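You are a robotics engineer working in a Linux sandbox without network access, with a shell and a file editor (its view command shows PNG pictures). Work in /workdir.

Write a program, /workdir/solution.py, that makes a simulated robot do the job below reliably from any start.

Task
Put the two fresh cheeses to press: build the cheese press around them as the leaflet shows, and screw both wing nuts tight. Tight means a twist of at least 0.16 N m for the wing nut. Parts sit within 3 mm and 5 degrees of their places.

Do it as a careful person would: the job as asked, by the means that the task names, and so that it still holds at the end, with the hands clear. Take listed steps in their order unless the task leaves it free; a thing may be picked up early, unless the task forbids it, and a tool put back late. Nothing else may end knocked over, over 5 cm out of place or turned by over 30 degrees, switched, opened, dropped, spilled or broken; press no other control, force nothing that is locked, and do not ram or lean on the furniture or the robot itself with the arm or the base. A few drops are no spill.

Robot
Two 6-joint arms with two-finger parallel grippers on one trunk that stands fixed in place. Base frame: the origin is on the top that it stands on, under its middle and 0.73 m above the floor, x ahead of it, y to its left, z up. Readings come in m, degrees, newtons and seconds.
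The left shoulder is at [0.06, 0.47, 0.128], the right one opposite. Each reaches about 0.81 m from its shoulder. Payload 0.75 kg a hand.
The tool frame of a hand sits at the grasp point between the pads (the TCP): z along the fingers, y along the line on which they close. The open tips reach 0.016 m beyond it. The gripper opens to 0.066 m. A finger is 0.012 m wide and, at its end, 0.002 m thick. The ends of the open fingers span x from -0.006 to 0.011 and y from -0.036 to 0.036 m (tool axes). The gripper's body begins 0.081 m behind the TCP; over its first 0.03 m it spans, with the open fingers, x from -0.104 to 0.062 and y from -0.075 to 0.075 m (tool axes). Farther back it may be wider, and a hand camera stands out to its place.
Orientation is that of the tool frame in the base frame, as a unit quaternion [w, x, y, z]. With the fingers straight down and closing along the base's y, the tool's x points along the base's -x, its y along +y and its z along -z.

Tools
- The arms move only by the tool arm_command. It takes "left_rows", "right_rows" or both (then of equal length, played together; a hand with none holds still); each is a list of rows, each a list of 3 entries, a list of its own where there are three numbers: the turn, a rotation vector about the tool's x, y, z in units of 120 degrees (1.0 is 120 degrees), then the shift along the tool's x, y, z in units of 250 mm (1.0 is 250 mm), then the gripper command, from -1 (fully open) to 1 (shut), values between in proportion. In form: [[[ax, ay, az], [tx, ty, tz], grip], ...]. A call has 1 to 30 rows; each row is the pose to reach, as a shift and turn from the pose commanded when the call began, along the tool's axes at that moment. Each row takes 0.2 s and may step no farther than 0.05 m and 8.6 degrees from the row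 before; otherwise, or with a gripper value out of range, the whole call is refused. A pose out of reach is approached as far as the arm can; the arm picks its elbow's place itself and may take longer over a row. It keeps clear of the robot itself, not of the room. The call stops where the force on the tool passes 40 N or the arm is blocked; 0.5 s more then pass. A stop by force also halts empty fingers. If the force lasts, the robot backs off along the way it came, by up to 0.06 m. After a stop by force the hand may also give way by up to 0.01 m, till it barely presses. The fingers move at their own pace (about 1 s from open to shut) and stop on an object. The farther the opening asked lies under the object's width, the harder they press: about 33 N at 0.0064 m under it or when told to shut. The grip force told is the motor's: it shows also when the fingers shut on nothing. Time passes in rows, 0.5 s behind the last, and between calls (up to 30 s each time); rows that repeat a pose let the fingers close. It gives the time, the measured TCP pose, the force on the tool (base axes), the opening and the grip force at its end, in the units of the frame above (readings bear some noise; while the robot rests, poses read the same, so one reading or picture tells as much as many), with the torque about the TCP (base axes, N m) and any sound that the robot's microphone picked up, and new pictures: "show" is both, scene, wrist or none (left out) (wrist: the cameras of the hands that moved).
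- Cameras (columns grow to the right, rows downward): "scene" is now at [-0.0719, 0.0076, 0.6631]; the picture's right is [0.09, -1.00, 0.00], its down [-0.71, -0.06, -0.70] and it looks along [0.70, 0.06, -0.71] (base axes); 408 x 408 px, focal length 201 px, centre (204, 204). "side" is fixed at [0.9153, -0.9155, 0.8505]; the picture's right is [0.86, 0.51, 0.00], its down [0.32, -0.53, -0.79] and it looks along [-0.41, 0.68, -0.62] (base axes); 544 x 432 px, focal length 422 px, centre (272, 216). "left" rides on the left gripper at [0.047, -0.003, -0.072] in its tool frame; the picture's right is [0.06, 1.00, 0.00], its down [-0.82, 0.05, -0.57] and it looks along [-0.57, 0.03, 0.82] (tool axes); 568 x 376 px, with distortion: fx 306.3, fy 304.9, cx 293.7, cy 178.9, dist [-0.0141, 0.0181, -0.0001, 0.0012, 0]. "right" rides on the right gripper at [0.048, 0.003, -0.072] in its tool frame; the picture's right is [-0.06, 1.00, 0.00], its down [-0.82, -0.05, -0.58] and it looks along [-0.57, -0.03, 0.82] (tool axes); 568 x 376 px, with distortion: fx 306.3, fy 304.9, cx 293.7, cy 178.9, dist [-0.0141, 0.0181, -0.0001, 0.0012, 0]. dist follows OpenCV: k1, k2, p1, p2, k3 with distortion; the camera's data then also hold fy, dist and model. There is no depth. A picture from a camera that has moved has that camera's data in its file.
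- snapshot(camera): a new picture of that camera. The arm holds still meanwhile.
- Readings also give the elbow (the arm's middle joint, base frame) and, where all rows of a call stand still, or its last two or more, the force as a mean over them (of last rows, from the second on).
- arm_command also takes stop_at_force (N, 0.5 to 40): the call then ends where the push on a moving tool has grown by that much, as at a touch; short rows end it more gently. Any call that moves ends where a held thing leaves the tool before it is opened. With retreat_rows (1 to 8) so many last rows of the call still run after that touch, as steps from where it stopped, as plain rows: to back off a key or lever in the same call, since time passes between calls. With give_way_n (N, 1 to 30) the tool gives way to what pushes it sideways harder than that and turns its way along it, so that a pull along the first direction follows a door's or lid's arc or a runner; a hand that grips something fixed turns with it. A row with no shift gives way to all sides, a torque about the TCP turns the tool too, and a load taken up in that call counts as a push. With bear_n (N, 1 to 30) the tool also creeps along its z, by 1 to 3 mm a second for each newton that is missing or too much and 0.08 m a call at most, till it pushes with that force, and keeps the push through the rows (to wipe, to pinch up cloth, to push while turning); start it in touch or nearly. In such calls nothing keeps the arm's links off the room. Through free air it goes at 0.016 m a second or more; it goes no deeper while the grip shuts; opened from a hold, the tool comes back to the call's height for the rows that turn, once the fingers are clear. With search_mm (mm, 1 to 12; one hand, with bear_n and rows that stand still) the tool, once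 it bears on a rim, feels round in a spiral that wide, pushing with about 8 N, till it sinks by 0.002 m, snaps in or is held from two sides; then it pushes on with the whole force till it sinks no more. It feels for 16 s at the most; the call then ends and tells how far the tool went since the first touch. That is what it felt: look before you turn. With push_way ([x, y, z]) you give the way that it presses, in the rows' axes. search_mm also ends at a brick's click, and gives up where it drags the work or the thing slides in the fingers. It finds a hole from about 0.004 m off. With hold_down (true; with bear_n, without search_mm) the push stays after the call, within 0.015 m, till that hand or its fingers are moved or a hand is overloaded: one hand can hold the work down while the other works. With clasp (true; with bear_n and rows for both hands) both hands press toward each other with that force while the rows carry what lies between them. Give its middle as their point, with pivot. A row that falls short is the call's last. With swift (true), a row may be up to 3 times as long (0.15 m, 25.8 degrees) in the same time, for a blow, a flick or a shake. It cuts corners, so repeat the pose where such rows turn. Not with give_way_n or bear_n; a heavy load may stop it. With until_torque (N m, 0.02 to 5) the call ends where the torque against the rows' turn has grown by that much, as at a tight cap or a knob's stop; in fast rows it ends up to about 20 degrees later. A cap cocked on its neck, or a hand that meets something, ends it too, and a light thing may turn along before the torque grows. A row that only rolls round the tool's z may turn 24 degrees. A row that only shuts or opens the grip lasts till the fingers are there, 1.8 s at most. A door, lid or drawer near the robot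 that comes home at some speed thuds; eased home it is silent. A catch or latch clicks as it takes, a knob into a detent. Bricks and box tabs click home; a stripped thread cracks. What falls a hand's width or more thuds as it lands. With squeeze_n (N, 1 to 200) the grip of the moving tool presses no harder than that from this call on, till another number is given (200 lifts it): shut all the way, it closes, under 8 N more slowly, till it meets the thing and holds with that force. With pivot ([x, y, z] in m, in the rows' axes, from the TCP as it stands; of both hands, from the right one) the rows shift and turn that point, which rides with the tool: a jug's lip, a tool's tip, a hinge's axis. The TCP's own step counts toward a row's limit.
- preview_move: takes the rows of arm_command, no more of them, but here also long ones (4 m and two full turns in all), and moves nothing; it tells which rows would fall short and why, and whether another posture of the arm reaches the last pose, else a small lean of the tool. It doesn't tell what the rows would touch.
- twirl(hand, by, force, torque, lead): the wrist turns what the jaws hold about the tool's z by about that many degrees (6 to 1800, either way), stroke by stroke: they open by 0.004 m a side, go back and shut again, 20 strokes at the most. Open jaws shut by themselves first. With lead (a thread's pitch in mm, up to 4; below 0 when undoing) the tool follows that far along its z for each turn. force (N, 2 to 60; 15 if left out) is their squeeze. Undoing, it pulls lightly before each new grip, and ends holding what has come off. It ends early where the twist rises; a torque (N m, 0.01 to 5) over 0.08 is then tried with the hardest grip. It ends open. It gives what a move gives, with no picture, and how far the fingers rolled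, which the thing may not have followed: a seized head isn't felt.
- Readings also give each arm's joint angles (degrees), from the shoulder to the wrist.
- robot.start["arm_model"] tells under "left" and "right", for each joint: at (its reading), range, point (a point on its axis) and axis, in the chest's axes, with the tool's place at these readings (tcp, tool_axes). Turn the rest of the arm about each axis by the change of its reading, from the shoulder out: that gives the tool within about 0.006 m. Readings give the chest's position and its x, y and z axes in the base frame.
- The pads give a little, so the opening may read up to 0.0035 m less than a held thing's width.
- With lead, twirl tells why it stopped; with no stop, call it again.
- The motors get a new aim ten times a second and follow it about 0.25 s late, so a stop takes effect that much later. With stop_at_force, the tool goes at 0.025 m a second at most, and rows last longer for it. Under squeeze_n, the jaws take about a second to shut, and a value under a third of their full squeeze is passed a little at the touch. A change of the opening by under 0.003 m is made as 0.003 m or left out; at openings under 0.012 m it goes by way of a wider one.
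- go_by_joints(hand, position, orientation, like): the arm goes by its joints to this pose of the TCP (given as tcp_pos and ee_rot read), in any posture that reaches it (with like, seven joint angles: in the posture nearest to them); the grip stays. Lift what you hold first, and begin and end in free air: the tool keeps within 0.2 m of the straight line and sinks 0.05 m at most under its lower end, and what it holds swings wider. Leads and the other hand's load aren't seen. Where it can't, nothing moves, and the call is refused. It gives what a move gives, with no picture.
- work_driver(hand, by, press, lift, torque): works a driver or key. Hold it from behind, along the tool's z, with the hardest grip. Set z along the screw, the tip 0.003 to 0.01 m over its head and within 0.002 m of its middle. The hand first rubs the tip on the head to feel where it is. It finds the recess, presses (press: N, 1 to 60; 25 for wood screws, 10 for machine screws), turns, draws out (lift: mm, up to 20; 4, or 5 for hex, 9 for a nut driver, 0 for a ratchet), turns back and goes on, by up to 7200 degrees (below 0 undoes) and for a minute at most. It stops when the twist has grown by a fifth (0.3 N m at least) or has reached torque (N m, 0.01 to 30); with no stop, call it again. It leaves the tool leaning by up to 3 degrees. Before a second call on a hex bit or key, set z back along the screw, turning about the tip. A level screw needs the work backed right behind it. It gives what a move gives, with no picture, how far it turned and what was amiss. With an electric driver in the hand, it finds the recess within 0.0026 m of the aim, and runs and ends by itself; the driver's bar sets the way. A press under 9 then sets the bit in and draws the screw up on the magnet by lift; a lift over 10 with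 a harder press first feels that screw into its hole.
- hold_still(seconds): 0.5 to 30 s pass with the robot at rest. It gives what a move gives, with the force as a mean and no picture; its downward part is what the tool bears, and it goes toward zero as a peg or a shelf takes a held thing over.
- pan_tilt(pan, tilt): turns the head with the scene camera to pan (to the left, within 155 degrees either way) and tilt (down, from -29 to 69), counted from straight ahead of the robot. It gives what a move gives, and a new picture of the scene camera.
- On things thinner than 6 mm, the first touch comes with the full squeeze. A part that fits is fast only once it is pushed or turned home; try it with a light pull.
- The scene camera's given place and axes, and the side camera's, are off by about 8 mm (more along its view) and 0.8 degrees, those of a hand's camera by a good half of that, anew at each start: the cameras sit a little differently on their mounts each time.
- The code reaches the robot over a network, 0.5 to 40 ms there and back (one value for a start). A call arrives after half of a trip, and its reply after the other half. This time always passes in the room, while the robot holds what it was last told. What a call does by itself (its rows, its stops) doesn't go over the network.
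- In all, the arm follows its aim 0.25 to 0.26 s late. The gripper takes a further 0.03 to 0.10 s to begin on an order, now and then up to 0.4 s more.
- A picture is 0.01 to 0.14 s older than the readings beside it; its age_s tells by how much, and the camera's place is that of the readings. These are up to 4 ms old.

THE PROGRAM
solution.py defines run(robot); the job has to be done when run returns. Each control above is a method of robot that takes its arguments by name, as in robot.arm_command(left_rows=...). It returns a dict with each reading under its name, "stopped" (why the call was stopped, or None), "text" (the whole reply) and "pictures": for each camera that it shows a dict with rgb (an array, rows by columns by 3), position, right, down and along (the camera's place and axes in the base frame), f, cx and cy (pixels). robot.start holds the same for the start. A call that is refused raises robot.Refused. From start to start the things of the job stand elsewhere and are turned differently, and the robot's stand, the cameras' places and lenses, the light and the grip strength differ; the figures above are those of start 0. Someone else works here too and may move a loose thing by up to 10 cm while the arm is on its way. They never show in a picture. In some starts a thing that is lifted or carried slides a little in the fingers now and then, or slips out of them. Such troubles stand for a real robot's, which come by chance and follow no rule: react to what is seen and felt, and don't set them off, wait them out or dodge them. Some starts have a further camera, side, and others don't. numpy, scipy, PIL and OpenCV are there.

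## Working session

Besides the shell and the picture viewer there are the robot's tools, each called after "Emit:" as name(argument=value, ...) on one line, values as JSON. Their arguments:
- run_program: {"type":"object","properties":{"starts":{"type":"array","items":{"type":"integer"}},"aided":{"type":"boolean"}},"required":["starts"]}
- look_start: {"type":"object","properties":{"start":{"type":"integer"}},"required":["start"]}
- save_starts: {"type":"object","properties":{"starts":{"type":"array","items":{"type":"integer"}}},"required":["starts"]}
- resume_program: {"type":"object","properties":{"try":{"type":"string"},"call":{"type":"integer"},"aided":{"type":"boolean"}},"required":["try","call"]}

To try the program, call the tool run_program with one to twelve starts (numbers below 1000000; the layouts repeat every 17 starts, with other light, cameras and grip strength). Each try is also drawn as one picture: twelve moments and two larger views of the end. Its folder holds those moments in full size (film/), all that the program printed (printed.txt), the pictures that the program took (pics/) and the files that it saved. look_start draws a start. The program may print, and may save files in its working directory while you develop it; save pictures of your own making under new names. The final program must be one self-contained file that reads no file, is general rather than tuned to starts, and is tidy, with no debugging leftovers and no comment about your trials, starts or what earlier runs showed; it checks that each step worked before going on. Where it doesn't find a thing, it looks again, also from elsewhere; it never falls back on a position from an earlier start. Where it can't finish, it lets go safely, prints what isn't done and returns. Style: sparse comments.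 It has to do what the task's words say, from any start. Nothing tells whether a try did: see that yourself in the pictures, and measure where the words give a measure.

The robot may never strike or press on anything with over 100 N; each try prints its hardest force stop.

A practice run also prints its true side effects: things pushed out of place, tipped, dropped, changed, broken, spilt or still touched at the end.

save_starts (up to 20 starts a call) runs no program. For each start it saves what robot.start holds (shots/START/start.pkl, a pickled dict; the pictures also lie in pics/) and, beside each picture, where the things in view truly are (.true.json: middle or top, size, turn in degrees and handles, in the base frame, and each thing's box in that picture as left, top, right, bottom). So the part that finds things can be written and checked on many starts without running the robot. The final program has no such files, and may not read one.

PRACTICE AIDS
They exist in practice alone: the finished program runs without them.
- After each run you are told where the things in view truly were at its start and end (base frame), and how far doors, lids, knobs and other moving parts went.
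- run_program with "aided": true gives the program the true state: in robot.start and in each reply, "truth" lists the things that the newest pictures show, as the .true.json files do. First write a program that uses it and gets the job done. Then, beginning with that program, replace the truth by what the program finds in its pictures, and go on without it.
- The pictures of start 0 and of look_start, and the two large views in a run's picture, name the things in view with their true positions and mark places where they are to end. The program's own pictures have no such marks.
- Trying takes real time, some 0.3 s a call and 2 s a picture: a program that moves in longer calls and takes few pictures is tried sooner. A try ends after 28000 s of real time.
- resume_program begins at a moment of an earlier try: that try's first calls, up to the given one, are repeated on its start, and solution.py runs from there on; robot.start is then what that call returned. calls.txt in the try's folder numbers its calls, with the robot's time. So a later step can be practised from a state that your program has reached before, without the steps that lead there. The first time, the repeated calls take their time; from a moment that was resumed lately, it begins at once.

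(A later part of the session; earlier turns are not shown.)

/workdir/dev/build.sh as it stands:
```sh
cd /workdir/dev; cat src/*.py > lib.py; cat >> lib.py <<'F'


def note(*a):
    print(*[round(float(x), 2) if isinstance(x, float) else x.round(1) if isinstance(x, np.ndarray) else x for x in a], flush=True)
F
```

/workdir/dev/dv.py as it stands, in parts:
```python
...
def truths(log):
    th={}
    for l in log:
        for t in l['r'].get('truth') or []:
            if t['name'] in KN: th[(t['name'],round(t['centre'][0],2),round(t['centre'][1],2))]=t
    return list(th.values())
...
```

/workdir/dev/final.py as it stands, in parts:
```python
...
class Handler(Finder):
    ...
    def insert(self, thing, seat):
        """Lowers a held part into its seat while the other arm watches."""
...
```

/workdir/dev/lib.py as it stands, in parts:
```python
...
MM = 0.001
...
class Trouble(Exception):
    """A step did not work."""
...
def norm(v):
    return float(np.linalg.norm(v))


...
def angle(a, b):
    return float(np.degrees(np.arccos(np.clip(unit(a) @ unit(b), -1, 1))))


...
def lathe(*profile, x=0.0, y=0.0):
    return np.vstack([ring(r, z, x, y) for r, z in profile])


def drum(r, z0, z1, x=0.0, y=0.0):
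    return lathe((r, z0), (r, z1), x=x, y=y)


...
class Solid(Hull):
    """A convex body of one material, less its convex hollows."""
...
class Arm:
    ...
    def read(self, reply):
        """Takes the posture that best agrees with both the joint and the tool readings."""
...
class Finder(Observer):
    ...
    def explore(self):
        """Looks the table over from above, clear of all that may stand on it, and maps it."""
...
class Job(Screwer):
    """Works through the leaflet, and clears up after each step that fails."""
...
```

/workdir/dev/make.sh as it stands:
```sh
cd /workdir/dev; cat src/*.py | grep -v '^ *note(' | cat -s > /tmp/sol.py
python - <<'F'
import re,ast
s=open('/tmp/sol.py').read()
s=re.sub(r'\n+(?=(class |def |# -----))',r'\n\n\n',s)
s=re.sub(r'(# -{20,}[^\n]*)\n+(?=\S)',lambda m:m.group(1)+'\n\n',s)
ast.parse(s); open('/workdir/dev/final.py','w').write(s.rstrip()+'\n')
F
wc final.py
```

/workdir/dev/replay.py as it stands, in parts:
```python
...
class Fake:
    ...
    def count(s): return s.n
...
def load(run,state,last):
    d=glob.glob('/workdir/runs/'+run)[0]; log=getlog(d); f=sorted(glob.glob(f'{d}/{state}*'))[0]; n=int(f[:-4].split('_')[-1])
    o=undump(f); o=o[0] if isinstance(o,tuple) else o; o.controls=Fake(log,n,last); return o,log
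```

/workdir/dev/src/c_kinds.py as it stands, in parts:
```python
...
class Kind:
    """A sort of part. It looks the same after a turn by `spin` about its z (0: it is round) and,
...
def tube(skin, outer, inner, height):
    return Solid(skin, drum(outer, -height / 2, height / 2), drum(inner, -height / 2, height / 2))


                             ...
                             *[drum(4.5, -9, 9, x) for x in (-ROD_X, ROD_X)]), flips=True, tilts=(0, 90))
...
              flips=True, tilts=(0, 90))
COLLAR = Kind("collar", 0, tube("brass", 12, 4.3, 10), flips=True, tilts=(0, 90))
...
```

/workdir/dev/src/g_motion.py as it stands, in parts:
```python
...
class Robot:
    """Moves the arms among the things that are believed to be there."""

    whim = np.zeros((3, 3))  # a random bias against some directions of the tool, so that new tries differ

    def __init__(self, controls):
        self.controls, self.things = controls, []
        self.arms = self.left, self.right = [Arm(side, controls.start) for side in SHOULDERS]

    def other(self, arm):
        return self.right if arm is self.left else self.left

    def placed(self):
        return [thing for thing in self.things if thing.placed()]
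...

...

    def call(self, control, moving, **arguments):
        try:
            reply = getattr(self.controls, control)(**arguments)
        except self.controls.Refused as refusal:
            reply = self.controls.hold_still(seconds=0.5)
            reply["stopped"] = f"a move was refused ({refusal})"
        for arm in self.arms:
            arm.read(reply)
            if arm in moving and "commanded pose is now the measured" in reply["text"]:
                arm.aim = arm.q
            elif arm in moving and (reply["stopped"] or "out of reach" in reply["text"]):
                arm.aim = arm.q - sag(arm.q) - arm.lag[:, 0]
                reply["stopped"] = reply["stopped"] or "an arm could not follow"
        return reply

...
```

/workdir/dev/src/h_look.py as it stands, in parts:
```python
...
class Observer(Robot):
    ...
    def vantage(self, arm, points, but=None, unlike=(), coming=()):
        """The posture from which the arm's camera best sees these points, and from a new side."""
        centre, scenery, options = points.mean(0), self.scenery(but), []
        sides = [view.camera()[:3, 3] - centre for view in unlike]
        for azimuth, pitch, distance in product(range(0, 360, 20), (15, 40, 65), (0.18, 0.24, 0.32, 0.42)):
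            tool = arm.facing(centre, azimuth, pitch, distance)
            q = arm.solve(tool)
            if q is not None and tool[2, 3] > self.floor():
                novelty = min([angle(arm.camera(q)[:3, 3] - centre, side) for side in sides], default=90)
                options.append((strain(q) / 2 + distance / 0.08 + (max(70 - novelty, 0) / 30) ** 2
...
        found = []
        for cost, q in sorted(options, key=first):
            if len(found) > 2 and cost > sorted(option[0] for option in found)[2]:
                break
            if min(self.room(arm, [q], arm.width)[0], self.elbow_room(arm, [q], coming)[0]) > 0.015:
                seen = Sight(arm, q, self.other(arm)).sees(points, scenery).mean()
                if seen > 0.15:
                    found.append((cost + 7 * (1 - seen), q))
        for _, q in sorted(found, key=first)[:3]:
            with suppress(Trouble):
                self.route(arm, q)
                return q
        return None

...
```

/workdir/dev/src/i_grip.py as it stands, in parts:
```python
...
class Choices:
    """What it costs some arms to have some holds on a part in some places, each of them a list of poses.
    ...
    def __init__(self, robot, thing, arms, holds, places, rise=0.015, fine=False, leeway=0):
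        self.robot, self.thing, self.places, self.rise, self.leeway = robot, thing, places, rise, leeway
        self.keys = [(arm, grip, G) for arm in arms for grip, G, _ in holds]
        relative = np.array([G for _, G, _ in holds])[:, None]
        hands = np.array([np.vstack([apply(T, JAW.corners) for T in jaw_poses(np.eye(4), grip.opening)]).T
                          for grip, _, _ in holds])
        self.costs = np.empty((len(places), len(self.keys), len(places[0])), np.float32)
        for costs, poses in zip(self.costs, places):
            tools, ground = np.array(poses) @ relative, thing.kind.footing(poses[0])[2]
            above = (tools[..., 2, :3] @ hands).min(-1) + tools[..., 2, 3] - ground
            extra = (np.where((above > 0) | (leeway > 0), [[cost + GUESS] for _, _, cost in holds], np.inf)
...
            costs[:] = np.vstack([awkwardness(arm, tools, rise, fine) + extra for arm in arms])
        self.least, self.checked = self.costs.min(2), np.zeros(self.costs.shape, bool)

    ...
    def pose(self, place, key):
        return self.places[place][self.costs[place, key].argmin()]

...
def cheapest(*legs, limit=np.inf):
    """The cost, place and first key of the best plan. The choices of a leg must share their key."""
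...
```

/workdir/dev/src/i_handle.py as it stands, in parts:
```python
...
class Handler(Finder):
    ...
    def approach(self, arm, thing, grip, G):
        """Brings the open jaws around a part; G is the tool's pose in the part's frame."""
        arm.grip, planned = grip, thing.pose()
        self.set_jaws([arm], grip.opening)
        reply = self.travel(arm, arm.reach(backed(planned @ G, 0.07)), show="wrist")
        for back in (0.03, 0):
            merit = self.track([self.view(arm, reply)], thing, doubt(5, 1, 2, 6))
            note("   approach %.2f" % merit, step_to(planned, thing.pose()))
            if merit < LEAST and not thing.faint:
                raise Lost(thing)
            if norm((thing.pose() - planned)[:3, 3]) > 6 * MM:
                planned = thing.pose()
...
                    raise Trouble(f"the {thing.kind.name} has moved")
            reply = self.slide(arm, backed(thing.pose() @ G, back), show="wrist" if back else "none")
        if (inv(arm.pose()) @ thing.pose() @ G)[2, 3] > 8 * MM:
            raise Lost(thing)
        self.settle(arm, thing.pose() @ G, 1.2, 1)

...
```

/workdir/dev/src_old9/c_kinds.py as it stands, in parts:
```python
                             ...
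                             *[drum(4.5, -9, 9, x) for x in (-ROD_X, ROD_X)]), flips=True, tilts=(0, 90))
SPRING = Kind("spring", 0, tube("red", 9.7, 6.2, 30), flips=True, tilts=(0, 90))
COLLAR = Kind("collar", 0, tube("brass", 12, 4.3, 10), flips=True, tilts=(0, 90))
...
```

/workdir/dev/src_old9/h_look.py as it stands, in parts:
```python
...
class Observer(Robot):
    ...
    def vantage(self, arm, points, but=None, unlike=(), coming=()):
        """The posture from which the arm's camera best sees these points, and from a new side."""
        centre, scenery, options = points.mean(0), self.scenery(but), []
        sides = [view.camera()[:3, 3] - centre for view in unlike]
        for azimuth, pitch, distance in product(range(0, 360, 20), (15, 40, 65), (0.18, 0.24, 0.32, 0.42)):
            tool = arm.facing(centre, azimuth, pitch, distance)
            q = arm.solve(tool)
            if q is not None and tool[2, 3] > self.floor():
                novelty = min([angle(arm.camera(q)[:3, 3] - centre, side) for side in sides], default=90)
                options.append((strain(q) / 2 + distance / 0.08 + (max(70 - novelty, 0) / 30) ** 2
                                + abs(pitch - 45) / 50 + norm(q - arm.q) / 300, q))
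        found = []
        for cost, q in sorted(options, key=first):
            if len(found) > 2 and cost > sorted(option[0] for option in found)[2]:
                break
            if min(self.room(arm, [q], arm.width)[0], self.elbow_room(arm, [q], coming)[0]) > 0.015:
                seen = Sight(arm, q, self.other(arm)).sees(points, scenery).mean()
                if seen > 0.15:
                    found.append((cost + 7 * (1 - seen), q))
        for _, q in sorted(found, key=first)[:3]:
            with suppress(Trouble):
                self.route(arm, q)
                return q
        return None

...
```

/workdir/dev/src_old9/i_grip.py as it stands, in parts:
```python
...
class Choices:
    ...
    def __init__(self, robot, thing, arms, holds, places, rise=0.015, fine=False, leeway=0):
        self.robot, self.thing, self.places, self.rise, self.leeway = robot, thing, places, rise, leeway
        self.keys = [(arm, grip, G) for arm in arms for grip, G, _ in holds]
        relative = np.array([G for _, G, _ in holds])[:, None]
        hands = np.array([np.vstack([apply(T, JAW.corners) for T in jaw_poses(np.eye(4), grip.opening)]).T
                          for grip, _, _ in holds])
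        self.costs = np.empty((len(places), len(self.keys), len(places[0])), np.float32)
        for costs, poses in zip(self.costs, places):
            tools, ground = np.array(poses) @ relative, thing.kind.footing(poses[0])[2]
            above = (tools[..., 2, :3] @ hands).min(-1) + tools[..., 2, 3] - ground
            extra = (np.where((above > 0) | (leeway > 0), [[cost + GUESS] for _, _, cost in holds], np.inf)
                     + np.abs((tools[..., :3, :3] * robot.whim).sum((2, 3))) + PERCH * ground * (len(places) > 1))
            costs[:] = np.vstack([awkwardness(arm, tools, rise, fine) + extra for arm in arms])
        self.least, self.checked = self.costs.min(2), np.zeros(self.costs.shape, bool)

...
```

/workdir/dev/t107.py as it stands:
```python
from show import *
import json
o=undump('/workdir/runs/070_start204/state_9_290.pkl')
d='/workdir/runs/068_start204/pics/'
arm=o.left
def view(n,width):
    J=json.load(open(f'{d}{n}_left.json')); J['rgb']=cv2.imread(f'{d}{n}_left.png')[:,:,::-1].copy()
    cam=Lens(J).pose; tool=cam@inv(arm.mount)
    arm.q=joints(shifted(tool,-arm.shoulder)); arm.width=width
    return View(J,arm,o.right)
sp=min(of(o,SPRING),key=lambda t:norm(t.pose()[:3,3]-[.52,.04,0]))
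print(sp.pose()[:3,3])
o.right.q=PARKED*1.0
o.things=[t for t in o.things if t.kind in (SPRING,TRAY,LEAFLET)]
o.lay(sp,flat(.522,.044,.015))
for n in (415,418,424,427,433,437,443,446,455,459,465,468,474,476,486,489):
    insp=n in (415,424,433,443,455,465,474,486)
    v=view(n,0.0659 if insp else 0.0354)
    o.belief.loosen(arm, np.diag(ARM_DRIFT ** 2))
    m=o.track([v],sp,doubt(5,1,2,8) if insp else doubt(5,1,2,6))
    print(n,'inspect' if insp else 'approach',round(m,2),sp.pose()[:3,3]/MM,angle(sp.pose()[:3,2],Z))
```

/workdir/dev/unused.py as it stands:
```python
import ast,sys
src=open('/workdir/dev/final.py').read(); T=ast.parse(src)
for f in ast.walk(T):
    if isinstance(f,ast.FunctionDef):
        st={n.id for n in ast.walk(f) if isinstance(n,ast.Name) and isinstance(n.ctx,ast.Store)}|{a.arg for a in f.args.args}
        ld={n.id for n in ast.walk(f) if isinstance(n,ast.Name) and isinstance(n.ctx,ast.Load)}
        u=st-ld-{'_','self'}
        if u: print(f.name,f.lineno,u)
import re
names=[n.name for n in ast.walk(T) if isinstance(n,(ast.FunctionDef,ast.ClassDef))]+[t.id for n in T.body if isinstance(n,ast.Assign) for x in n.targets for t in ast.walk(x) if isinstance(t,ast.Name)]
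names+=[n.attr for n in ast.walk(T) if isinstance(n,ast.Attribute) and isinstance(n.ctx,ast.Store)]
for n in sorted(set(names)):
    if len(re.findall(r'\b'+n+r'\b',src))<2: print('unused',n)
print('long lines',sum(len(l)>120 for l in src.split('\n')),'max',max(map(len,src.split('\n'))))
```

```bash
cd /workdir/dev; export OMP_NUM_THREADS=1 OPENBLAS_NUM_THREADS=1; cat ed.py; python - <<'F'
def sub(f,a,b):
    s=open('src/'+f).read(); assert s.count(a)==1,(f,a,s.count(a)); open('src/'+f,'w').write(s.replace(a,b))
sub('c_kinds.py','''SPRING = Kind("spring", 0, tube("red", 9.7, 6.2, 30), flips=True, tilts=(0, 90))''',
'''SPRING = Kind("spring", 0, Solid("red", lathe((8, -14.5), (9.5, -13), (9.5, 13), (8, 14.5)), drum(6.5, -14.5, 14.5)),
              flips=True, tilts=(0, 90))''')
sub('i_handle.py','''            if norm((thing.pose() - planned)[:3, 3]) > 6 * MM:
                raise Trouble(f"the {thing.kind.name} has moved")
''','''            if norm((thing.pose() - planned)[:3, 3]) > 6 * MM:
                planned = thing.pose()
                if not back or cheapest([Choices(self, thing, [arm], [(grip, G, 0)], [[planned]])])[2] is None:
                    raise Trouble(f"the {thing.kind.name} has moved")
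''')
sub('i_handle.py','''    whim = np.zeros((3, 3))  # a random bias against some directions of the tool, so that new tries differ

''','')
sub('g_motion.py','''    """Moves the arms among the things that are believed to be there."""

''','''    """Moves the arms among the things that are believed to be there."""

    whim = np.zeros((3, 3))  # a random bias against some directions of the tool, so that new tries differ

''')
sub('g_motion.py','''    def call(self, control''','''    def dislike(self, tools):
        return np.abs((tools[..., :3, :3] * self.whim).sum((-2, -1)))

    def call(self, control''')
sub('i_grip.py','np.abs((tools[..., :3, :3] * robot.whim).sum((2, 3)))','robot.dislike(tools)')
sub('h_look.py','''+ abs(pitch - 45) / 50 + norm(q - arm.q) / 300, q))''','''+ abs(pitch - 45) / 50 + norm(q - arm.q) / 300 + self.dislike(tool) / 2, q))''')
F
bash build.sh; python t107.py
cat > t111.py <<'F'
from replay import *
import contextlib
for r in sys.argv[1:]:
    o,log=load(r,'state_0_2.',40); out=io.StringIO()
    with contextlib.redirect_stdout(out):
        try: Job.explore(o)
        except Done: pass
    tr=[t for t in truths([log[0],log[1],log[2]]+[log[i] for i in range(3,20)]) if t['name']=='press spring']
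    print(r,[(t.lost,(t.pose()[:3,3]/MM).round(1).tolist(),round(angle(t.pose()[:3,2],Z))) for t in of(o,SPRING)],'TRUE',[(t['centre'],t.get('tilt')) for t in tr],[l.split()[-1] for l in out.getvalue().split('\n') if 'candidate spring' in l],flush=True)
F
(timeout 500 python t111.py 067_start185 067_start186 067_start187 067_start188 > a.txt 2>&1 & timeout 500 python t111.py 067_start189 067_start190 067_start191 067_start192 > b.txt 2>&1; wait); cat a.txt b.txt
```

```text
def sub(f,a,b):
    f='/workdir/dev/src/'+[n for n in __import__('os').listdir('/workdir/dev/src') if n.startswith(f)][0]
    s=open(f).read(); assert s.count(a)==1,(f,a,s.count(a)); open(f,'w').write(s.replace(a,b))
def cut(f,a,b,new):
    """replace from a up to (not including) b"""
    f='/workdir/dev/src/'+[n for n in __import__('os').listdir('/workdir/dev/src') if n.startswith(f)][0]
    s=open(f).read(); assert s.count(a)==1,(f,a,s.count(a)); i=s.index(a); j=s.index(b,i+len(a)) if b else len(s); open(f,'w').write(s[:i]+new+s[j:])
[0.53 0.05 0.01]
415 inspect 0.72 [524.34  42.04  14.54] 0.18512836370246855
418 approach 0.93 [524.42  42.25  14.58] 0.4062921025099975
424 inspect 0.72 [524.51  42.31  14.63] 0.4309861248149108
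427 approach 0.92 [524.51  42.32  14.63] 0.4265613104800714
433 inspect 0.7 [524.58  42.46  14.7 ] 0.4653511666013876
437 approach 0.92 [524.58  42.5   14.71] 0.44782457069495385
443 inspect 0.73 [524.65  42.53  14.73] 0.45620284401147515
446 approach 0.91 [524.64  42.54  14.74] 0.42187088494813596
455 inspect 0.74 [524.67  42.6   14.78] 0.41785860505512795
459 approach 0.92 [524.67  42.61  14.78] 0.4214653078959781
465 inspect 0.72 [524.68  42.69  14.82] 0.4192242154241835
468 approach 0.92 [524.69  42.7   14.82] 0.4386255334759339
474 inspect 0.73 [524.69  42.79  14.85] 0.4457464981694789
476 approach 0.84 [524.66  42.89  14.84] 0.37486201197601776
486 inspect 0.73 [524.64  42.89  14.82] 0.3734318828498133
489 approach 0.91 [524.64  42.87  14.81] 0.37192442700235356
067_start185 [(False, [513.3, -479.2, 24.5], 0), (False, [643.7, -446.0, 24.2], 0)] TRUE [([0.645, -0.445, 0.025], 0), ([0.516, -0.478, 0.025], 0)] ['0.92', '0.95']
067_start186 [(False, [601.4, -404.1, 9.8], 88), (False, [585.9, -300.8, 24.5], 0)] TRUE [([0.598, -0.401, 0.01], 90), ([0.582, -0.298, 0.025], 0)] ['1.0', '0.97']
067_start187 [(False, [599.8, -350.3, 24.7], 0), (False, [647.1, -381.8, 14.6], 0)] TRUE [([0.598, -0.348, 0.025], 0), ([0.646, -0.379, 0.015], 0)] ['1.01', '1.03']
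067_start188 [(False, [493.1, -265.6, 24.0], 0), (False, [619.2, -321.9, 25.5], 1)] TRUE [([0.487, -0.272, 0.025], 0), ([0.612, -0.329, 0.025], 0)] ['0.86', '0.84']
067_start189 [(False, [595.1, -481.7, 9.9], 89), (False, [525.1, -430.7, 24.4], 0)] TRUE [([0.591, -0.482, 0.01], 90), ([0.522, -0.431, 0.025], 0)] ['1.06', '1.06']
067_start190 [(False, [518.3, -382.8, 14.8], 0), (False, [567.9, -317.2, 24.5], 0)] TRUE [([0.518, -0.383, 0.015], 0), ([0.567, -0.317, 0.025], 0)] ['1.07', '1.04']
067_start191 [(False, [533.8, -496.6, 9.7], 88), (False, [634.7, -431.0, 24.5], 0)] TRUE [([0.63, -0.431, 0.025], 0), ([0.53, -0.496, 0.009], 90)] ['1.0', '1.06']
067_start192 [(False, [533.0, -463.2, 24.6], 0), (False, [665.5, -438.3, 24.5], 0)] TRUE [([0.532, -0.463, 0.025], 0), ([0.664, -0.438, 0.025], 0)] ['1.09', '0.95']
```

```bash
cd /workdir/dev; export OMP_NUM_THREADS=1 OPENBLAS_NUM_THREADS=1; bash build.sh; bash make.sh; python unused.py; awk 'length>120' final.py; cp final.py ../solution.py; diff final_068.py final.py; python -c "import sys; sys.path.insert(0,'/workdir'); import solution; print('ok')"; rm -rf /workdir/__pycache__
```

```text
  2293  14141 112772 final.py
long lines 0 max 120
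317c317,318
< SPRING = Kind("spring", 0, tube("red", 9.7, 6.2, 30), flips=True, tilts=(0, 90))
---
> SPRING = Kind("spring", 0, Solid("red", lathe((8, -14.5), (9.5, -13), (9.5, 13), (8, 14.5)), drum(6.5, -14.5, 14.5)),
>               flips=True, tilts=(0, 90))
907a909,910
>     whim = np.zeros((3, 3))  # a random bias against some directions of the tool, so that new tries differ
> 
920a924,926
>     def dislike(self, tools):
>         return np.abs((tools[..., :3, :3] * self.whim).sum((-2, -1)))
> 
1166c1172
<                                 + abs(pitch - 45) / 50 + norm(q - arm.q) / 300, q))
---
>                                 + abs(pitch - 45) / 50 + norm(q - arm.q) / 300 + self.dislike(tool) / 2, q))
1528c1534
<                      + np.abs((tools[..., :3, :3] * robot.whim).sum((2, 3))) + PERCH * ground * (len(places) > 1))
---
>                      + robot.dislike(tools) + PERCH * ground * (len(places) > 1))
1596,1597d1601
<     whim = np.zeros((3, 3))  # a random bias against some directions of the tool, so that new tries differ
< 
1693c1697,1699
<                 raise Trouble(f"the {thing.kind.name} has moved")
---
>                 planned = thing.pose()
>                 if not back or cheapest([Choices(self, thing, [arm], [(grip, G, 0)], [[planned]])])[2] is None:
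>                     raise Trouble(f"the {thing.kind.name} has moved")
ok
```

Emit:
run_program(starts=[205,206,207,208,209,210,211,212,213,214])

```text
start 205: the program ran to its end; ended at 1676 s after 734 calls; force stops 0; side effects: none; picture: runs/071_start205/film.png
truly, at the start (base frame, m): cheese press base middle [0.459, 0.063, 0.08], turned -169.0 degrees; whey pan middle [0.399, -0.274, 0.019], turned -89.0 degrees; press bar middle [0.47, -0.118, 0.015], turned -1.0 degrees; cheese hoop middle [0.619, 0.286, 0.034], turned 82.0 degrees; fresh cheese middle [0.524, 0.218, 0.022], turned -153.0 degrees; cheese follower middle [0.41, 0.353, 0.028], turned -148.0 degrees; press spring middle [0.487, -0.272, 0.025], turned -177.0 degrees; spring collar middle [0.629, -0.183, 0.015], turned -177.0 degrees; cheese hoop middle [0.633, 0.385, 0.034], turned 82.0 degrees; fresh cheese middle [0.536, 0.4, 0.025], turned 82.0 degrees; cheese follower middle [0.44, 0.444, 0.028], turned -56.0 degrees; press spring middle [0.612, -0.329, 0.025], turned -91.0 degrees; spring collar middle [0.537, -0.378, 0.011], turned 122.0 degrees; wing nut middle [0.541, -0.279, 0.018], turned -178.0 degrees; wing nut middle [0.529, -0.211, 0.018], turned -128.0 degrees; leaflet middle [0.189, 0.146, 0.133], turned 85.0 degrees
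truly, at the end (base frame, m): cheese press base middle [0.369, 0.048, 0.08], turned -92.0 degrees; whey pan middle [0.369, 0.049, 0.027], turned -92.0 degrees; press bar middle [0.369, 0.049, 0.101], turned -92.0 degrees; cheese hoop middle [0.368, 0.009, 0.046], turned 79.0 degrees; fresh cheese middle [0.369, 0.01, 0.041], turned -149.0 degrees; cheese follower middle [0.369, 0.008, 0.074], turned -51.0 degrees; press spring middle [0.372, 0.15, 0.125], turned -163.0 degrees; spring collar middle [0.372, 0.15, 0.145], turned 177.0 degrees; cheese hoop middle [0.371, 0.088, 0.046], turned 21.0 degrees; fresh cheese middle [0.372, 0.086, 0.041], turned -37.0 degrees; cheese follower middle [0.372, 0.087, 0.074], turned 28.0 degrees; press spring middle [0.367, -0.052, 0.125], turned -56.0 degrees; spring collar middle [0.367, -0.054, 0.145], turned -124.0 degrees; wing nut middle [0.366, -0.054, 0.162], turned 5.0 degrees; wing nut middle [0.372, 0.15, 0.162], turned 110.0 degrees; cheese hoop board middle [0.529, 0.35, 0.005], turned 82.0 degrees
The press is built and both wing nuts are tight.

start 206: the program ran to its end; ended at 1400 s after 638 calls; force stops 0; side effects: cp bar is still touched; picture: runs/071_start206/film.png
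truly, at the start (base frame, m): cheese press base middle [0.438, -0.075, 0.08], turned 152.0 degrees; whey pan middle [0.38, -0.461, 0.019], turned 37.0 degrees; press bar middle [0.467, -0.271, 0.019], turned -173.0 degrees; cheese hoop middle [0.636, 0.146, 0.03], turned -47.0 degrees; fresh cheese middle [0.458, 0.164, 0.025], turned -54.0 degrees; cheese follower middle [0.404, 0.264, 0.028], turned 169.0 degrees; press spring middle [0.591, -0.482, 0.01], turned -175.0 degrees; spring collar middle [0.569, -0.377, 0.015], turned 95.0 degrees; cheese hoop middle [0.603, 0.256, 0.034], turned -129.0 degrees; fresh cheese middle [0.483, 0.289, 0.025], turned 161.0 degrees; cheese follower middle [0.426, 0.367, 0.028], turned 107.0 degrees; press spring middle [0.521, -0.432, 0.025], turned 95.0 degrees; spring collar middle [0.517, -0.382, 0.015], turned 95.0 degrees; wing nut middle [0.564, -0.326, 0.021], turned 95.0 degrees; wing nut middle [0.377, -0.333, 0.018], turned -47.0 degrees; leaflet middle [0.169, -0.1, 0.133], turned 92.0 degrees
truly, at the end (base frame, m): cheese press base middle [0.369, -0.028, 0.08], turned 89.0 degrees; whey pan middle [0.368, -0.028, 0.027], turned 89.0 degrees; press bar middle [0.368, -0.468, 0.27], turned -2.0 degrees; cheese hoop middle [0.368, -0.068, 0.046], turned -41.0 degrees; fresh cheese middle [0.368, -0.068, 0.041], turned 12.0 degrees; cheese follower middle [0.369, -0.068, 0.074], turned 26.0 degrees; press spring middle [0.591, -0.482, 0.01], turned -175.0 degrees; spring collar middle [0.569, -0.377, 0.015], turned 95.0 degrees; cheese hoop middle [0.37, 0.012, 0.046], turned -112.0 degrees; fresh cheese middle [0.371, 0.012, 0.041], turned -179.0 degrees; cheese follower middle [0.371, 0.011, 0.074], turned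 -151.0 degrees; press spring middle [0.521, -0.432, 0.025], turned 95.0 degrees; spring collar middle [0.517, -0.382, 0.015], turned 95.0 degrees; wing nut middle [0.564, -0.326, 0.021], turned 95.0 degrees; wing nut middle [0.379, -0.335, 0.018], turned -47.0 degrees; press bar board middle [0.446, -0.348, 0.009], turned 95.0 degrees
Stopped: the bar cannot be put down as it is held. Not done: place a bar, place a spring, place a spring, place a collar, place a collar, place a wing nut, place a wing nut

start 207: the program ran to its end; ended at 1951 s after 825 calls; force stops 0; side effects: none; picture: runs/071_start207/film.png
truly, at the start (base frame, m): cheese press base middle [0.469, 0.004, 0.08], turned 172.0 degrees; whey pan middle [0.387, -0.334, 0.019], turned 144.0 degrees; press bar middle [0.562, -0.151, 0.019], turned -2.0 degrees; cheese hoop middle [0.623, 0.3, 0.034], turned 90.0 degrees; fresh cheese middle [0.598, 0.177, 0.015], turned -7.0 degrees; cheese follower middle [0.448, 0.249, 0.028], turned -34.0 degrees; press spring middle [0.518, -0.383, 0.015], turned 43.0 degrees; spring collar middle [0.591, -0.361, 0.015], turned -179.0 degrees; cheese hoop middle [0.359, 0.461, 0.029], turned -168.0 degrees; fresh cheese middle [0.617, 0.411, 0.025], turned 16.0 degrees; cheese follower middle [0.401, 0.368, 0.028], turned -175.0 degrees; press spring middle [0.567, -0.318, 0.025], turned -125.0 degrees; spring collar middle [0.634, -0.353, 0.015], turned 89.0 degrees; wing nut middle [0.648, -0.237, 0.021], turned 91.0 degrees; wing nut middle [0.516, -0.219, 0.018], turned 2.0 degrees; leaflet middle [0.201, 0.048, 0.133], turned 93.0 degrees
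truly, at the end (base frame, m): cheese press base middle [0.388, 0.029, 0.08], turned 85.0 degrees; whey pan middle [0.388, 0.029, 0.027], turned 85.0 degrees; press bar middle [0.388, 0.03, 0.101], turned 85.0 degrees; cheese hoop middle [0.385, -0.01, 0.046], turned 45.0 degrees; fresh cheese middle [0.385, -0.011, 0.041], turned -85.0 degrees; cheese follower middle [0.385, -0.011, 0.074], turned -106.0 degrees; press spring middle [0.381, -0.071, 0.125], turned -13.0 degrees; spring collar middle [0.397, 0.132, 0.145], turned -156.0 degrees; cheese hoop middle [0.392, 0.068, 0.046], turned 167.0 degrees; fresh cheese middle [0.392, 0.07, 0.041], turned -103.0 degrees; cheese follower middle [0.393, 0.068, 0.074], turned -95.0 degrees; press spring middle [0.397, 0.132, 0.125], turned -128.0 degrees; spring collar middle [0.38, -0.072, 0.145], turned 65.0 degrees; wing nut middle [0.379, -0.072, 0.162], turned -12.0 degrees; wing nut middle [0.397, 0.131, 0.162], turned 169.0 degrees; cheese hoop board middle [0.525, 0.35, 0.005], turned 90.0 degrees
The press is built and both wing nuts are tight.

start 208: the program ran to its end; ended at 1599 s after 702 calls; force stops 0; side effects: none; picture: runs/071_start208/film.png
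truly, at the start (base frame, m): cheese press base middle [0.431, -0.056, 0.08], turned 114.0 degrees; whey pan middle [0.451, -0.408, 0.019], turned -173.0 degrees; press bar middle [0.49, -0.277, 0.019], turned -173.0 degrees; cheese hoop middle [0.641, 0.121, 0.032], turned -159.0 degrees; fresh cheese middle [0.548, 0.187, 0.025], turned -144.0 degrees; cheese follower middle [0.427, 0.2, 0.028], turned 90.0 degrees; press spring middle [0.63, -0.431, 0.025], turned 97.0 degrees; spring collar middle [0.624, -0.381, 0.015], turned 97.0 degrees; cheese hoop middle [0.68, 0.357, 0.03], turned 114.0 degrees; fresh cheese middle [0.533, 0.365, 0.025], turned -134.0 degrees; cheese follower middle [0.474, 0.276, 0.028], turned 154.0 degrees; press spring middle [0.53, -0.496, 0.009], turned 10.0 degrees; spring collar middle [0.573, -0.387, 0.015], turned 97.0 degrees; wing nut middle [0.592, -0.482, 0.008], turned 58.0 degrees; wing nut middle [0.566, -0.336, 0.021], turned 97.0 degrees; leaflet middle [0.183, 0.002, 0.133], turned 97.0 degrees
truly, at the end (base frame, m): cheese press base middle [0.393, -0.019, 0.08], turned 88.0 degrees; whey pan middle [0.394, -0.02, 0.027], turned 88.0 degrees; press bar middle [0.393, -0.018, 0.101], turned -92.0 degrees; cheese hoop middle [0.393, -0.06, 0.046], turned 168.0 degrees; fresh cheese middle [0.395, -0.059, 0.041], turned 170.0 degrees; cheese follower middle [0.394, -0.06, 0.074], turned 28.0 degrees; press spring middle [0.395, 0.083, 0.125], turned 96.0 degrees; spring collar middle [0.39, -0.12, 0.145], turned 113.0 degrees; cheese hoop middle [0.395, 0.02, 0.046], turned 131.0 degrees; fresh cheese middle [0.395, 0.02, 0.041], turned 68.0 degrees; cheese follower middle [0.395, 0.019, 0.074], turned -17.0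 degrees; press spring middle [0.391, -0.12, 0.125], turned 132.0 degrees; spring collar middle [0.396, 0.083, 0.145], turned 58.0 degrees; wing nut middle [0.39, -0.121, 0.162], turned -160.0 degrees; wing nut middle [0.396, 0.083, 0.162], turned 140.0 degrees; press bar board middle [0.5, -0.356, 0.009], turned 97.0 degrees
The press is built and both wing nuts are tight.

start 209: the program ran to its end; ended at 1644 s after 722 calls; force stops 0; side effects: none; picture: runs/071_start209/film.png
truly, at the start (base frame, m): cheese press base middle [0.476, -0.056, 0.08], turned -26.0 degrees; whey pan middle [0.436, -0.448, 0.019], turned 91.0 degrees; press bar middle [0.479, -0.261, 0.019], turned -180.0 degrees; cheese hoop middle [0.386, 0.372, 0.03], turned 68.0 degrees; fresh cheese middle [0.588, 0.167, 0.025], turned -66.0 degrees; cheese follower middle [0.426, 0.193, 0.028], turned 86.0 degrees; press spring middle [0.532, -0.463, 0.025], turned 102.0 degrees; spring collar middle [0.554, -0.383, 0.015], turned 94.0 degrees; cheese hoop middle [0.654, 0.335, 0.034], turned 31.0 degrees; fresh cheese middle [0.506, 0.292, 0.025], turned -173.0 degrees; cheese follower middle [0.433, 0.293, 0.028], turned 86.0 degrees; press spring middle [0.664, -0.438, 0.025], turned 99.0 degrees; spring collar middle [0.51, -0.39, 0.015], turned 103.0 degrees; wing nut middle [0.637, -0.369, 0.018], turned 120.0 degrees; wing nut middle [0.495, -0.205, 0.008], turned -164.0 degrees; leaflet middle [0.188, 0.027, 0.133], turned 82.0 degrees
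truly, at the end (base frame, m): cheese press base middle [0.376, -0.028, 0.08], turned -97.0 degrees; whey pan middle [0.376, -0.028, 0.027], turned 83.0 degrees; press bar middle [0.376, -0.028, 0.101], turned -97.0 degrees; cheese hoop middle [0.371, -0.067, 0.046], turned -139.0 degrees; fresh cheese middle [0.371, -0.067, 0.041], turned -135.0 degrees; cheese follower middle [0.372, -0.067, 0.074], turned -38.0 degrees; press spring middle [0.388, 0.073, 0.125], turned 81.0 degrees; spring collar middle [0.364, -0.129, 0.145], turned 120.0 degrees; cheese hoop middle [0.38, 0.012, 0.046], turned 32.0 degrees; fresh cheese middle [0.38, 0.013, 0.041], turned 179.0 degrees; cheese follower middle [0.379, 0.011, 0.074], turned -56.0 degrees; press spring middle [0.364, -0.128, 0.125], turned 71.0 degrees; spring collar middle [0.388, 0.073, 0.145], turned 172.0 degrees; wing nut middle [0.363, -0.129, 0.162], turned 134.0 degrees; wing nut middle [0.388, 0.073, 0.162], turned 119.0 degrees; press bar board middle [0.525, -0.35, 0.009], turned 90.0 degrees
The press is built and both wing nuts are tight.

start 210: the program ran to its end; ended at 1519 s after 663 calls; force stops 0; side effects: none; picture: runs/071_start210/film.png
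truly, at the start (base frame, m): cheese press base middle [0.451, 0.059, 0.08], turned 99.0 degrees; whey pan middle [0.45, -0.35, 0.019], turned 53.0 degrees; press bar middle [0.525, -0.17, 0.019], turned -180.0 degrees; cheese hoop middle [0.681, 0.281, 0.034], turned -40.0 degrees; fresh cheese middle [0.517, 0.265, 0.025], turned -107.0 degrees; cheese follower middle [0.419, 0.286, 0.028], turned -156.0 degrees; press spring middle [0.584, -0.383, 0.015], turned -51.0 degrees; spring collar middle [0.667, -0.305, 0.015], turned 170.0 degrees; cheese hoop middle [0.516, 0.468, 0.034], turned 132.0 degrees; fresh cheese middle [0.462, 0.382, 0.025], turned -86.0 degrees; cheese follower middle [0.373, 0.407, 0.025], turned -104.0 degrees; press spring middle [0.657, -0.348, 0.025], turned -36.0 degrees; spring collar middle [0.569, -0.279, 0.015], turned -21.0 degrees; wing nut middle [0.645, -0.238, 0.021], turned 90.0 degrees; wing nut middle [0.473, -0.112, 0.008], turned -145.0 degrees; leaflet middle [0.203, -0.022, 0.133], turned 91.0 degrees
truly, at the end (base frame, m): cheese press base middle [0.388, 0.026, 0.08], turned 88.0 degrees; whey pan middle [0.389, 0.027, 0.027], turned 88.0 degrees; press bar middle [0.388, 0.027, 0.101], turned -91.0 degrees; cheese hoop middle [0.387, -0.013, 0.046], turned -146.0 degrees; fresh cheese middle [0.387, -0.012, 0.041], turned -146.0 degrees; cheese follower middle [0.387, -0.014, 0.074], turned 174.0 degrees; press spring middle [0.387, -0.074, 0.125], turned 41.0 degrees; spring collar middle [0.386, -0.075, 0.145], turned -171.0 degrees; cheese hoop middle [0.391, 0.066, 0.046], turned -78.0 degrees; fresh cheese middle [0.392, 0.068, 0.041], turned -6.0 degrees; cheese follower middle [0.391, 0.066, 0.074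], turned -2.0 degrees; press spring middle [0.391, 0.129, 0.125], turned 1.0 degrees; spring collar middle [0.392, 0.128, 0.145], turned 84.0 degrees; wing nut middle [0.391, 0.128, 0.162], turned 172.0 degrees; wing nut middle [0.385, -0.076, 0.162], turned 43.0 degrees; cheese hoop board middle [0.535, 0.355, 0.005], turned 90.0 degrees
The press is built and both wing nuts are tight.

start 211: the program ran to its end; ended at 1753 s after 722 calls; force stops 0; side effects: none; picture: runs/071_start211/film.png
truly, at the start (base frame, m): cheese press base middle [0.429, 0.048, 0.08], turned 91.0 degrees; whey pan middle [0.47, -0.295, 0.019], turned -180.0 degrees; press bar middle [0.525, -0.17, 0.019], turned -180.0 degrees; cheese hoop middle [0.606, 0.275, 0.034], turned -162.0 degrees; fresh cheese middle [0.496, 0.247, 0.025], turned 63.0 degrees; cheese follower middle [0.42, 0.264, 0.028], turned 94.0 degrees; press spring middle [0.665, -0.367, 0.025], turned -144.0 degrees; spring collar middle [0.645, -0.29, 0.015], turned 90.0 degrees; cheese hoop middle [0.664, 0.468, 0.03], turned -175.0 degrees; fresh cheese middle [0.504, 0.424, 0.025], turned -20.0 degrees; cheese follower middle [0.369, 0.406, 0.028], turned -17.0 degrees; press spring middle [0.542, -0.4, 0.009], turned 178.0 degrees; spring collar middle [0.593, -0.29, 0.015], turned 90.0 degrees; wing nut middle [0.472, -0.375, 0.009], turned -156.0 degrees; wing nut middle [0.593, -0.238, 0.021], turned 90.0 degrees; leaflet middle [0.208, 0.105, 0.133], turned 81.0 degrees
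truly, at the end (base frame, m): cheese press base middle [0.394, 0.03, 0.08], turned 83.0 degrees; whey pan middle [0.393, 0.03, 0.027], turned -97.0 degrees; press bar middle [0.393, 0.031, 0.101], turned -97.0 degrees; cheese hoop middle [0.388, -0.01, 0.046], turned 152.0 degrees; fresh cheese middle [0.387, -0.009, 0.041], turned -4.0 degrees; cheese follower middle [0.388, -0.01, 0.074], turned -19.0 degrees; press spring middle [0.383, -0.07, 0.125], turned -160.0 degrees; spring collar middle [0.381, -0.071, 0.145], turned 69.0 degrees; cheese hoop middle [0.399, 0.069, 0.046], turned -134.0 degrees; fresh cheese middle [0.399, 0.07, 0.041], turned -133.0 degrees; cheese follower middle [0.399, 0.069, 0.074], turned 4.0 degrees; press spring middle [0.407, 0.131, 0.125], turned -63.0 degrees; spring collar middle [0.407, 0.132, 0.145], turned 79.0 degrees; wing nut middle [0.381, -0.071, 0.162], turned 59.0 degrees; wing nut middle [0.407, 0.131, 0.162], turned 26.0 degrees; cheese hoop board middle [0.512, 0.351, 0.005], turned 94.0 degrees
The press is built and both wing nuts are tight.

start 212: the program ran to its end; ended at 1653 s after 713 calls; force stops 0; side effects: none; picture: runs/071_start212/film.png
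truly, at the start (base frame, m): cheese press base middle [0.453, 0.059, 0.08], turned 118.0 degrees; whey pan middle [0.47, -0.295, 0.019], turned -180.0 degrees; press bar middle [0.48, -0.158, 0.019], turned -4.0 degrees; cheese hoop middle [0.619, 0.276, 0.034], turned 125.0 degrees; fresh cheese middle [0.478, 0.331, 0.025], turned 74.0 degrees; cheese follower middle [0.483, 0.253, 0.028], turned 88.0 degrees; press spring middle [0.631, -0.384, 0.015], turned -94.0 degrees; spring collar middle [0.468, -0.369, 0.015], turned 55.0 degrees; cheese hoop middle [0.67, 0.41, 0.031], turned -91.0 degrees; fresh cheese middle [0.525, 0.42, 0.025], turned -172.0 degrees; cheese follower middle [0.423, 0.467, 0.028], turned -72.0 degrees; press spring middle [0.637, -0.205, 0.025], turned 166.0 degrees; spring collar middle [0.623, -0.289, 0.015], turned -171.0 degrees; wing nut middle [0.536, -0.384, 0.008], turned -71.0 degrees; wing nut middle [0.488, -0.214, 0.018], turned 16.0 degrees; leaflet middle [0.207, -0.081, 0.133], turned 87.0 degrees
truly, at the end (base frame, m): cheese press base middle [0.409, 0.021, 0.08], turned 88.0 degrees; whey pan middle [0.41, 0.02, 0.027], turned -92.0 degrees; press bar middle [0.409, 0.021, 0.101], turned 88.0 degrees; cheese hoop middle [0.409, -0.02, 0.046], turned 93.0 degrees; fresh cheese middle [0.41, -0.02, 0.041], turned 111.0 degrees; cheese follower middle [0.41, -0.02, 0.074], turned 26.0 degrees; press spring middle [0.407, -0.081, 0.125], turned -7.0 degrees; spring collar middle [0.405, -0.081, 0.145], turned 59.0 degrees; cheese hoop middle [0.412, 0.06, 0.046], turned -60.0 degrees; fresh cheese middle [0.412, 0.059, 0.041], turned -152.0 degrees; cheese follower middle [0.413, 0.059, 0.074], turned -37.0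 degrees; press spring middle [0.412, 0.123, 0.125], turned 160.0 degrees; spring collar middle [0.412, 0.123, 0.145], turned -157.0 degrees; wing nut middle [0.406, -0.081, 0.162], turned -23.0 degrees; wing nut middle [0.412, 0.123, 0.162], turned 154.0 degrees; cheese hoop board middle [0.503, 0.355, 0.005], turned 88.0 degrees
The press is built and both wing nuts are tight.

start 213: the program ran to its end; ended at 1736 s after 774 calls; force stops 0; side effects: none; picture: runs/071_start213/film.png
truly, at the start (base frame, m): cheese press base middle [0.467, 0.076, 0.08], turned 79.0 degrees; whey pan middle [0.434, -0.349, 0.019], turned -90.0 degrees; press bar middle [0.529, -0.175, 0.019], turned -177.0 degrees; cheese hoop middle [0.54, 0.493, 0.03], turned -67.0 degrees; fresh cheese middle [0.499, 0.276, 0.025], turned -114.0 degrees; cheese follower middle [0.418, 0.346, 0.028], turned 31.0 degrees; press spring middle [0.64, -0.38, 0.015], turned -15.0 degrees; spring collar middle [0.655, -0.289, 0.015], turned 93.0 degrees; cheese hoop middle [0.655, 0.431, 0.034], turned 51.0 degrees; fresh cheese middle [0.669, 0.328, 0.025], turned 79.0 degrees; cheese follower middle [0.424, 0.453, 0.028], turned 136.0 degrees; press spring middle [0.595, -0.306, 0.025], turned -166.0 degrees; spring collar middle [0.517, -0.371, 0.015], turned -91.0 degrees; wing nut middle [0.613, -0.222, 0.018], turned 8.0 degrees; wing nut middle [0.459, -0.123, 0.008], turned -120.0 degrees; cheese hoop board middle [0.524, 0.354, 0.005], turned 90.0 degrees
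truly, at the end (base frame, m): cheese press base middle [0.426, 0.015, 0.08], turned 89.0 degrees; whey pan middle [0.426, 0.015, 0.027], turned -91.0 degrees; press bar middle [0.426, 0.015, 0.101], turned -91.0 degrees; cheese hoop middle [0.427, 0.055, 0.046], turned -143.0 degrees; fresh cheese middle [0.426, -0.025, 0.041], turned -42.0 degrees; cheese follower middle [0.425, -0.025, 0.074], turned 165.0 degrees; press spring middle [0.424, -0.088, 0.125], turned 0.0 degrees; spring collar middle [0.427, 0.117, 0.145], turned 99.0 degrees; cheese hoop middle [0.425, -0.024, 0.046], turned 3.0 degrees; fresh cheese middle [0.426, 0.056, 0.041], turned 24.0 degrees; cheese follower middle [0.426, 0.055, 0.074], turned -98.0 degrees; press spring middle [0.427, 0.116, 0.125], turned -156.0 degrees; spring collar middle [0.423, -0.087, 0.145], turned -4.0 degrees; wing nut middle [0.428, 0.117, 0.162], turned 109.0 degrees; wing nut middle [0.424, -0.087, 0.162], turned 54.0 degrees; cheese hoop board middle [0.524, 0.354, 0.005], turned 90.0 degrees
The press is built and both wing nuts are tight.

start 214: the program ran to its end; ended at 1472 s after 653 calls; force stops 0; side effects: none; picture: runs/071_start214/film.png
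truly, at the start (base frame, m): cheese press base middle [0.49, -0.049, 0.08], turned -24.0 degrees; whey pan middle [0.381, -0.398, 0.019], turned 95.0 degrees; press bar middle [0.509, -0.275, 0.019], turned -177.0 degrees; cheese hoop middle [0.616, 0.388, 0.03], turned -2.0 degrees; fresh cheese middle [0.428, 0.114, 0.021], turned -122.0 degrees; cheese follower middle [0.51, 0.23, 0.028], turned 150.0 degrees; press spring middle [0.657, -0.459, 0.025], turned 91.0 degrees; spring collar middle [0.614, -0.477, 0.011], turned -126.0 degrees; cheese hoop middle [0.663, 0.21, 0.034], turned -55.0 degrees; fresh cheese middle [0.357, 0.329, 0.02], turned -99.0 degrees; cheese follower middle [0.483, 0.364, 0.028], turned 19.0 degrees; press spring middle [0.548, -0.47, 0.025], turned 86.0 degrees; spring collar middle [0.583, -0.417, 0.015], turned -67.0 degrees; wing nut middle [0.632, -0.337, 0.021], turned 93.0 degrees; wing nut middle [0.58, -0.339, 0.021], turned 93.0 degrees; leaflet middle [0.193, -0.141, 0.133], turned 94.0 degrees
truly, at the end (base frame, m): cheese press base middle [0.375, -0.058, 0.08], turned -90.0 degrees; whey pan middle [0.375, -0.058, 0.027], turned -89.0 degrees; press bar middle [0.375, -0.057, 0.101], turned -90.0 degrees; cheese hoop middle [0.376, -0.019, 0.046], turned -62.0 degrees; fresh cheese middle [0.377, -0.098, 0.041], turned -82.0 degrees; cheese follower middle [0.376, -0.099, 0.074], turned -155.0 degrees; press spring middle [0.377, -0.159, 0.125], turned 83.0 degrees; spring collar middle [0.375, -0.16, 0.145], turned -109.0 degrees; cheese hoop middle [0.376, -0.099, 0.046], turned -96.0 degrees; fresh cheese middle [0.377, -0.018, 0.041], turned -13.0 degrees; cheese follower middle [0.375, -0.018, 0.074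], turned -103.0 degrees; press spring middle [0.374, 0.043, 0.125], turned 86.0 degrees; spring collar middle [0.374, 0.045, 0.145], turned -61.0 degrees; wing nut middle [0.376, -0.16, 0.162], turned 96.0 degrees; wing nut middle [0.374, 0.044, 0.162], turned 172.0 degrees; press bar board middle [0.512, -0.355, 0.009], turned 93.0 degrees
The press is built and both wing nuts are tight.
```

```bash
cd /workdir/dev; cp final.py final_071.py; rm -rf src_old10; cp -r src src_old10; R=../runs/071_start206; ls $R/pics | grep png | sort -n | tail -45 | tr '\n' ' '; echo; tail -75 $R/calls.txt | awk '{printf "%s:%s:%s ", $1,$2,substr($4,1,3)}'; ls $R/pics | grep -c png
```

```text
563_left.png 563_right.png 565_left.png 565_right.png 569_left.png 569_right.png 571_left.png 572_left.png 572_right.png 576_left.png 576_right.png 578_left.png 578_right.png 583_left.png 583_right.png 585_left.png 585_right.png 594_left.png 594_right.png 596_left.png 597_left.png 597_right.png 602_left.png 602_right.png 604_left.png 604_right.png 609_left.png 609_right.png 611_left.png 611_right.png 617_left.png 617_right.png 619_left.png 620_left.png 620_right.png 626_left.png 626_right.png 629_left.png 629_right.png 634_left.png 634_right.png 636_left.png 636_right.png 641_left.png 641_right.png 
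564:1286.9:arm 565:1289.6:arm 566:1292.1:arm 567:1292.8:arm 568:1295.6:arm 569:1297.2:arm 570:1298.9:arm 571:1300.8:arm 572:1302.8:arm 573:1303.5:arm 574:1306.1:arm 575:1306.9:arm 576:1309.6:arm 577:1311.1:arm 578:1313.3:arm 579:1315.2:arm 580:1315.9:arm 581:1318.6:arm 582:1319.3:arm 583:1322.0:arm 584:1323.6:arm 585:1325.8:arm 586:1327.7:arm 587:1328.5:arm 588:1330.7:arm 589:1331.5:go_ 590:1335.5:arm 591:1337.4:arm 592:1338.2:go_ 593:1340.1:arm 594:1340.9:go_ 595:1342.5:arm 596:1343.8:arm 597:1344.5:go_ 598:1346.5:arm 599:1347.3:go_ 600:1348.8:arm 601:1350.2:arm 602:1350.9:go_ 603:1352.8:arm 604:1353.6:go_ 605:1355.1:arm 606:1356.5:arm 607:1357.2:go_ 608:1359.2:arm 609:1359.9:go_ 610:1361.5:arm 611:1362.8:arm 612:1363.6:go_ 613:1365.5:arm 614:1366.3:go_ 615:1367.8:arm 616:1369.2:arm 617:1369.9:go_ 618:1371.8:arm 619:1372.6:go_ 620:1374.1:arm 621:1375.5:arm 622:1376.2:go_ 623:1378.2:arm 624:1378.9:go_ 625:1380.5:arm 626:1381.8:arm 627:1382.6:go_ 628:1384.5:arm 629:1385.2:go_ 630:1386.8:arm 631:1388.1:arm 632:1388.9:go_ 633:1390.8:arm 634:1391.5:go_ 635:1393.1:arm 636:1394.4:arm 637:1395.2:go_ 638:1400.4:arm 299
```

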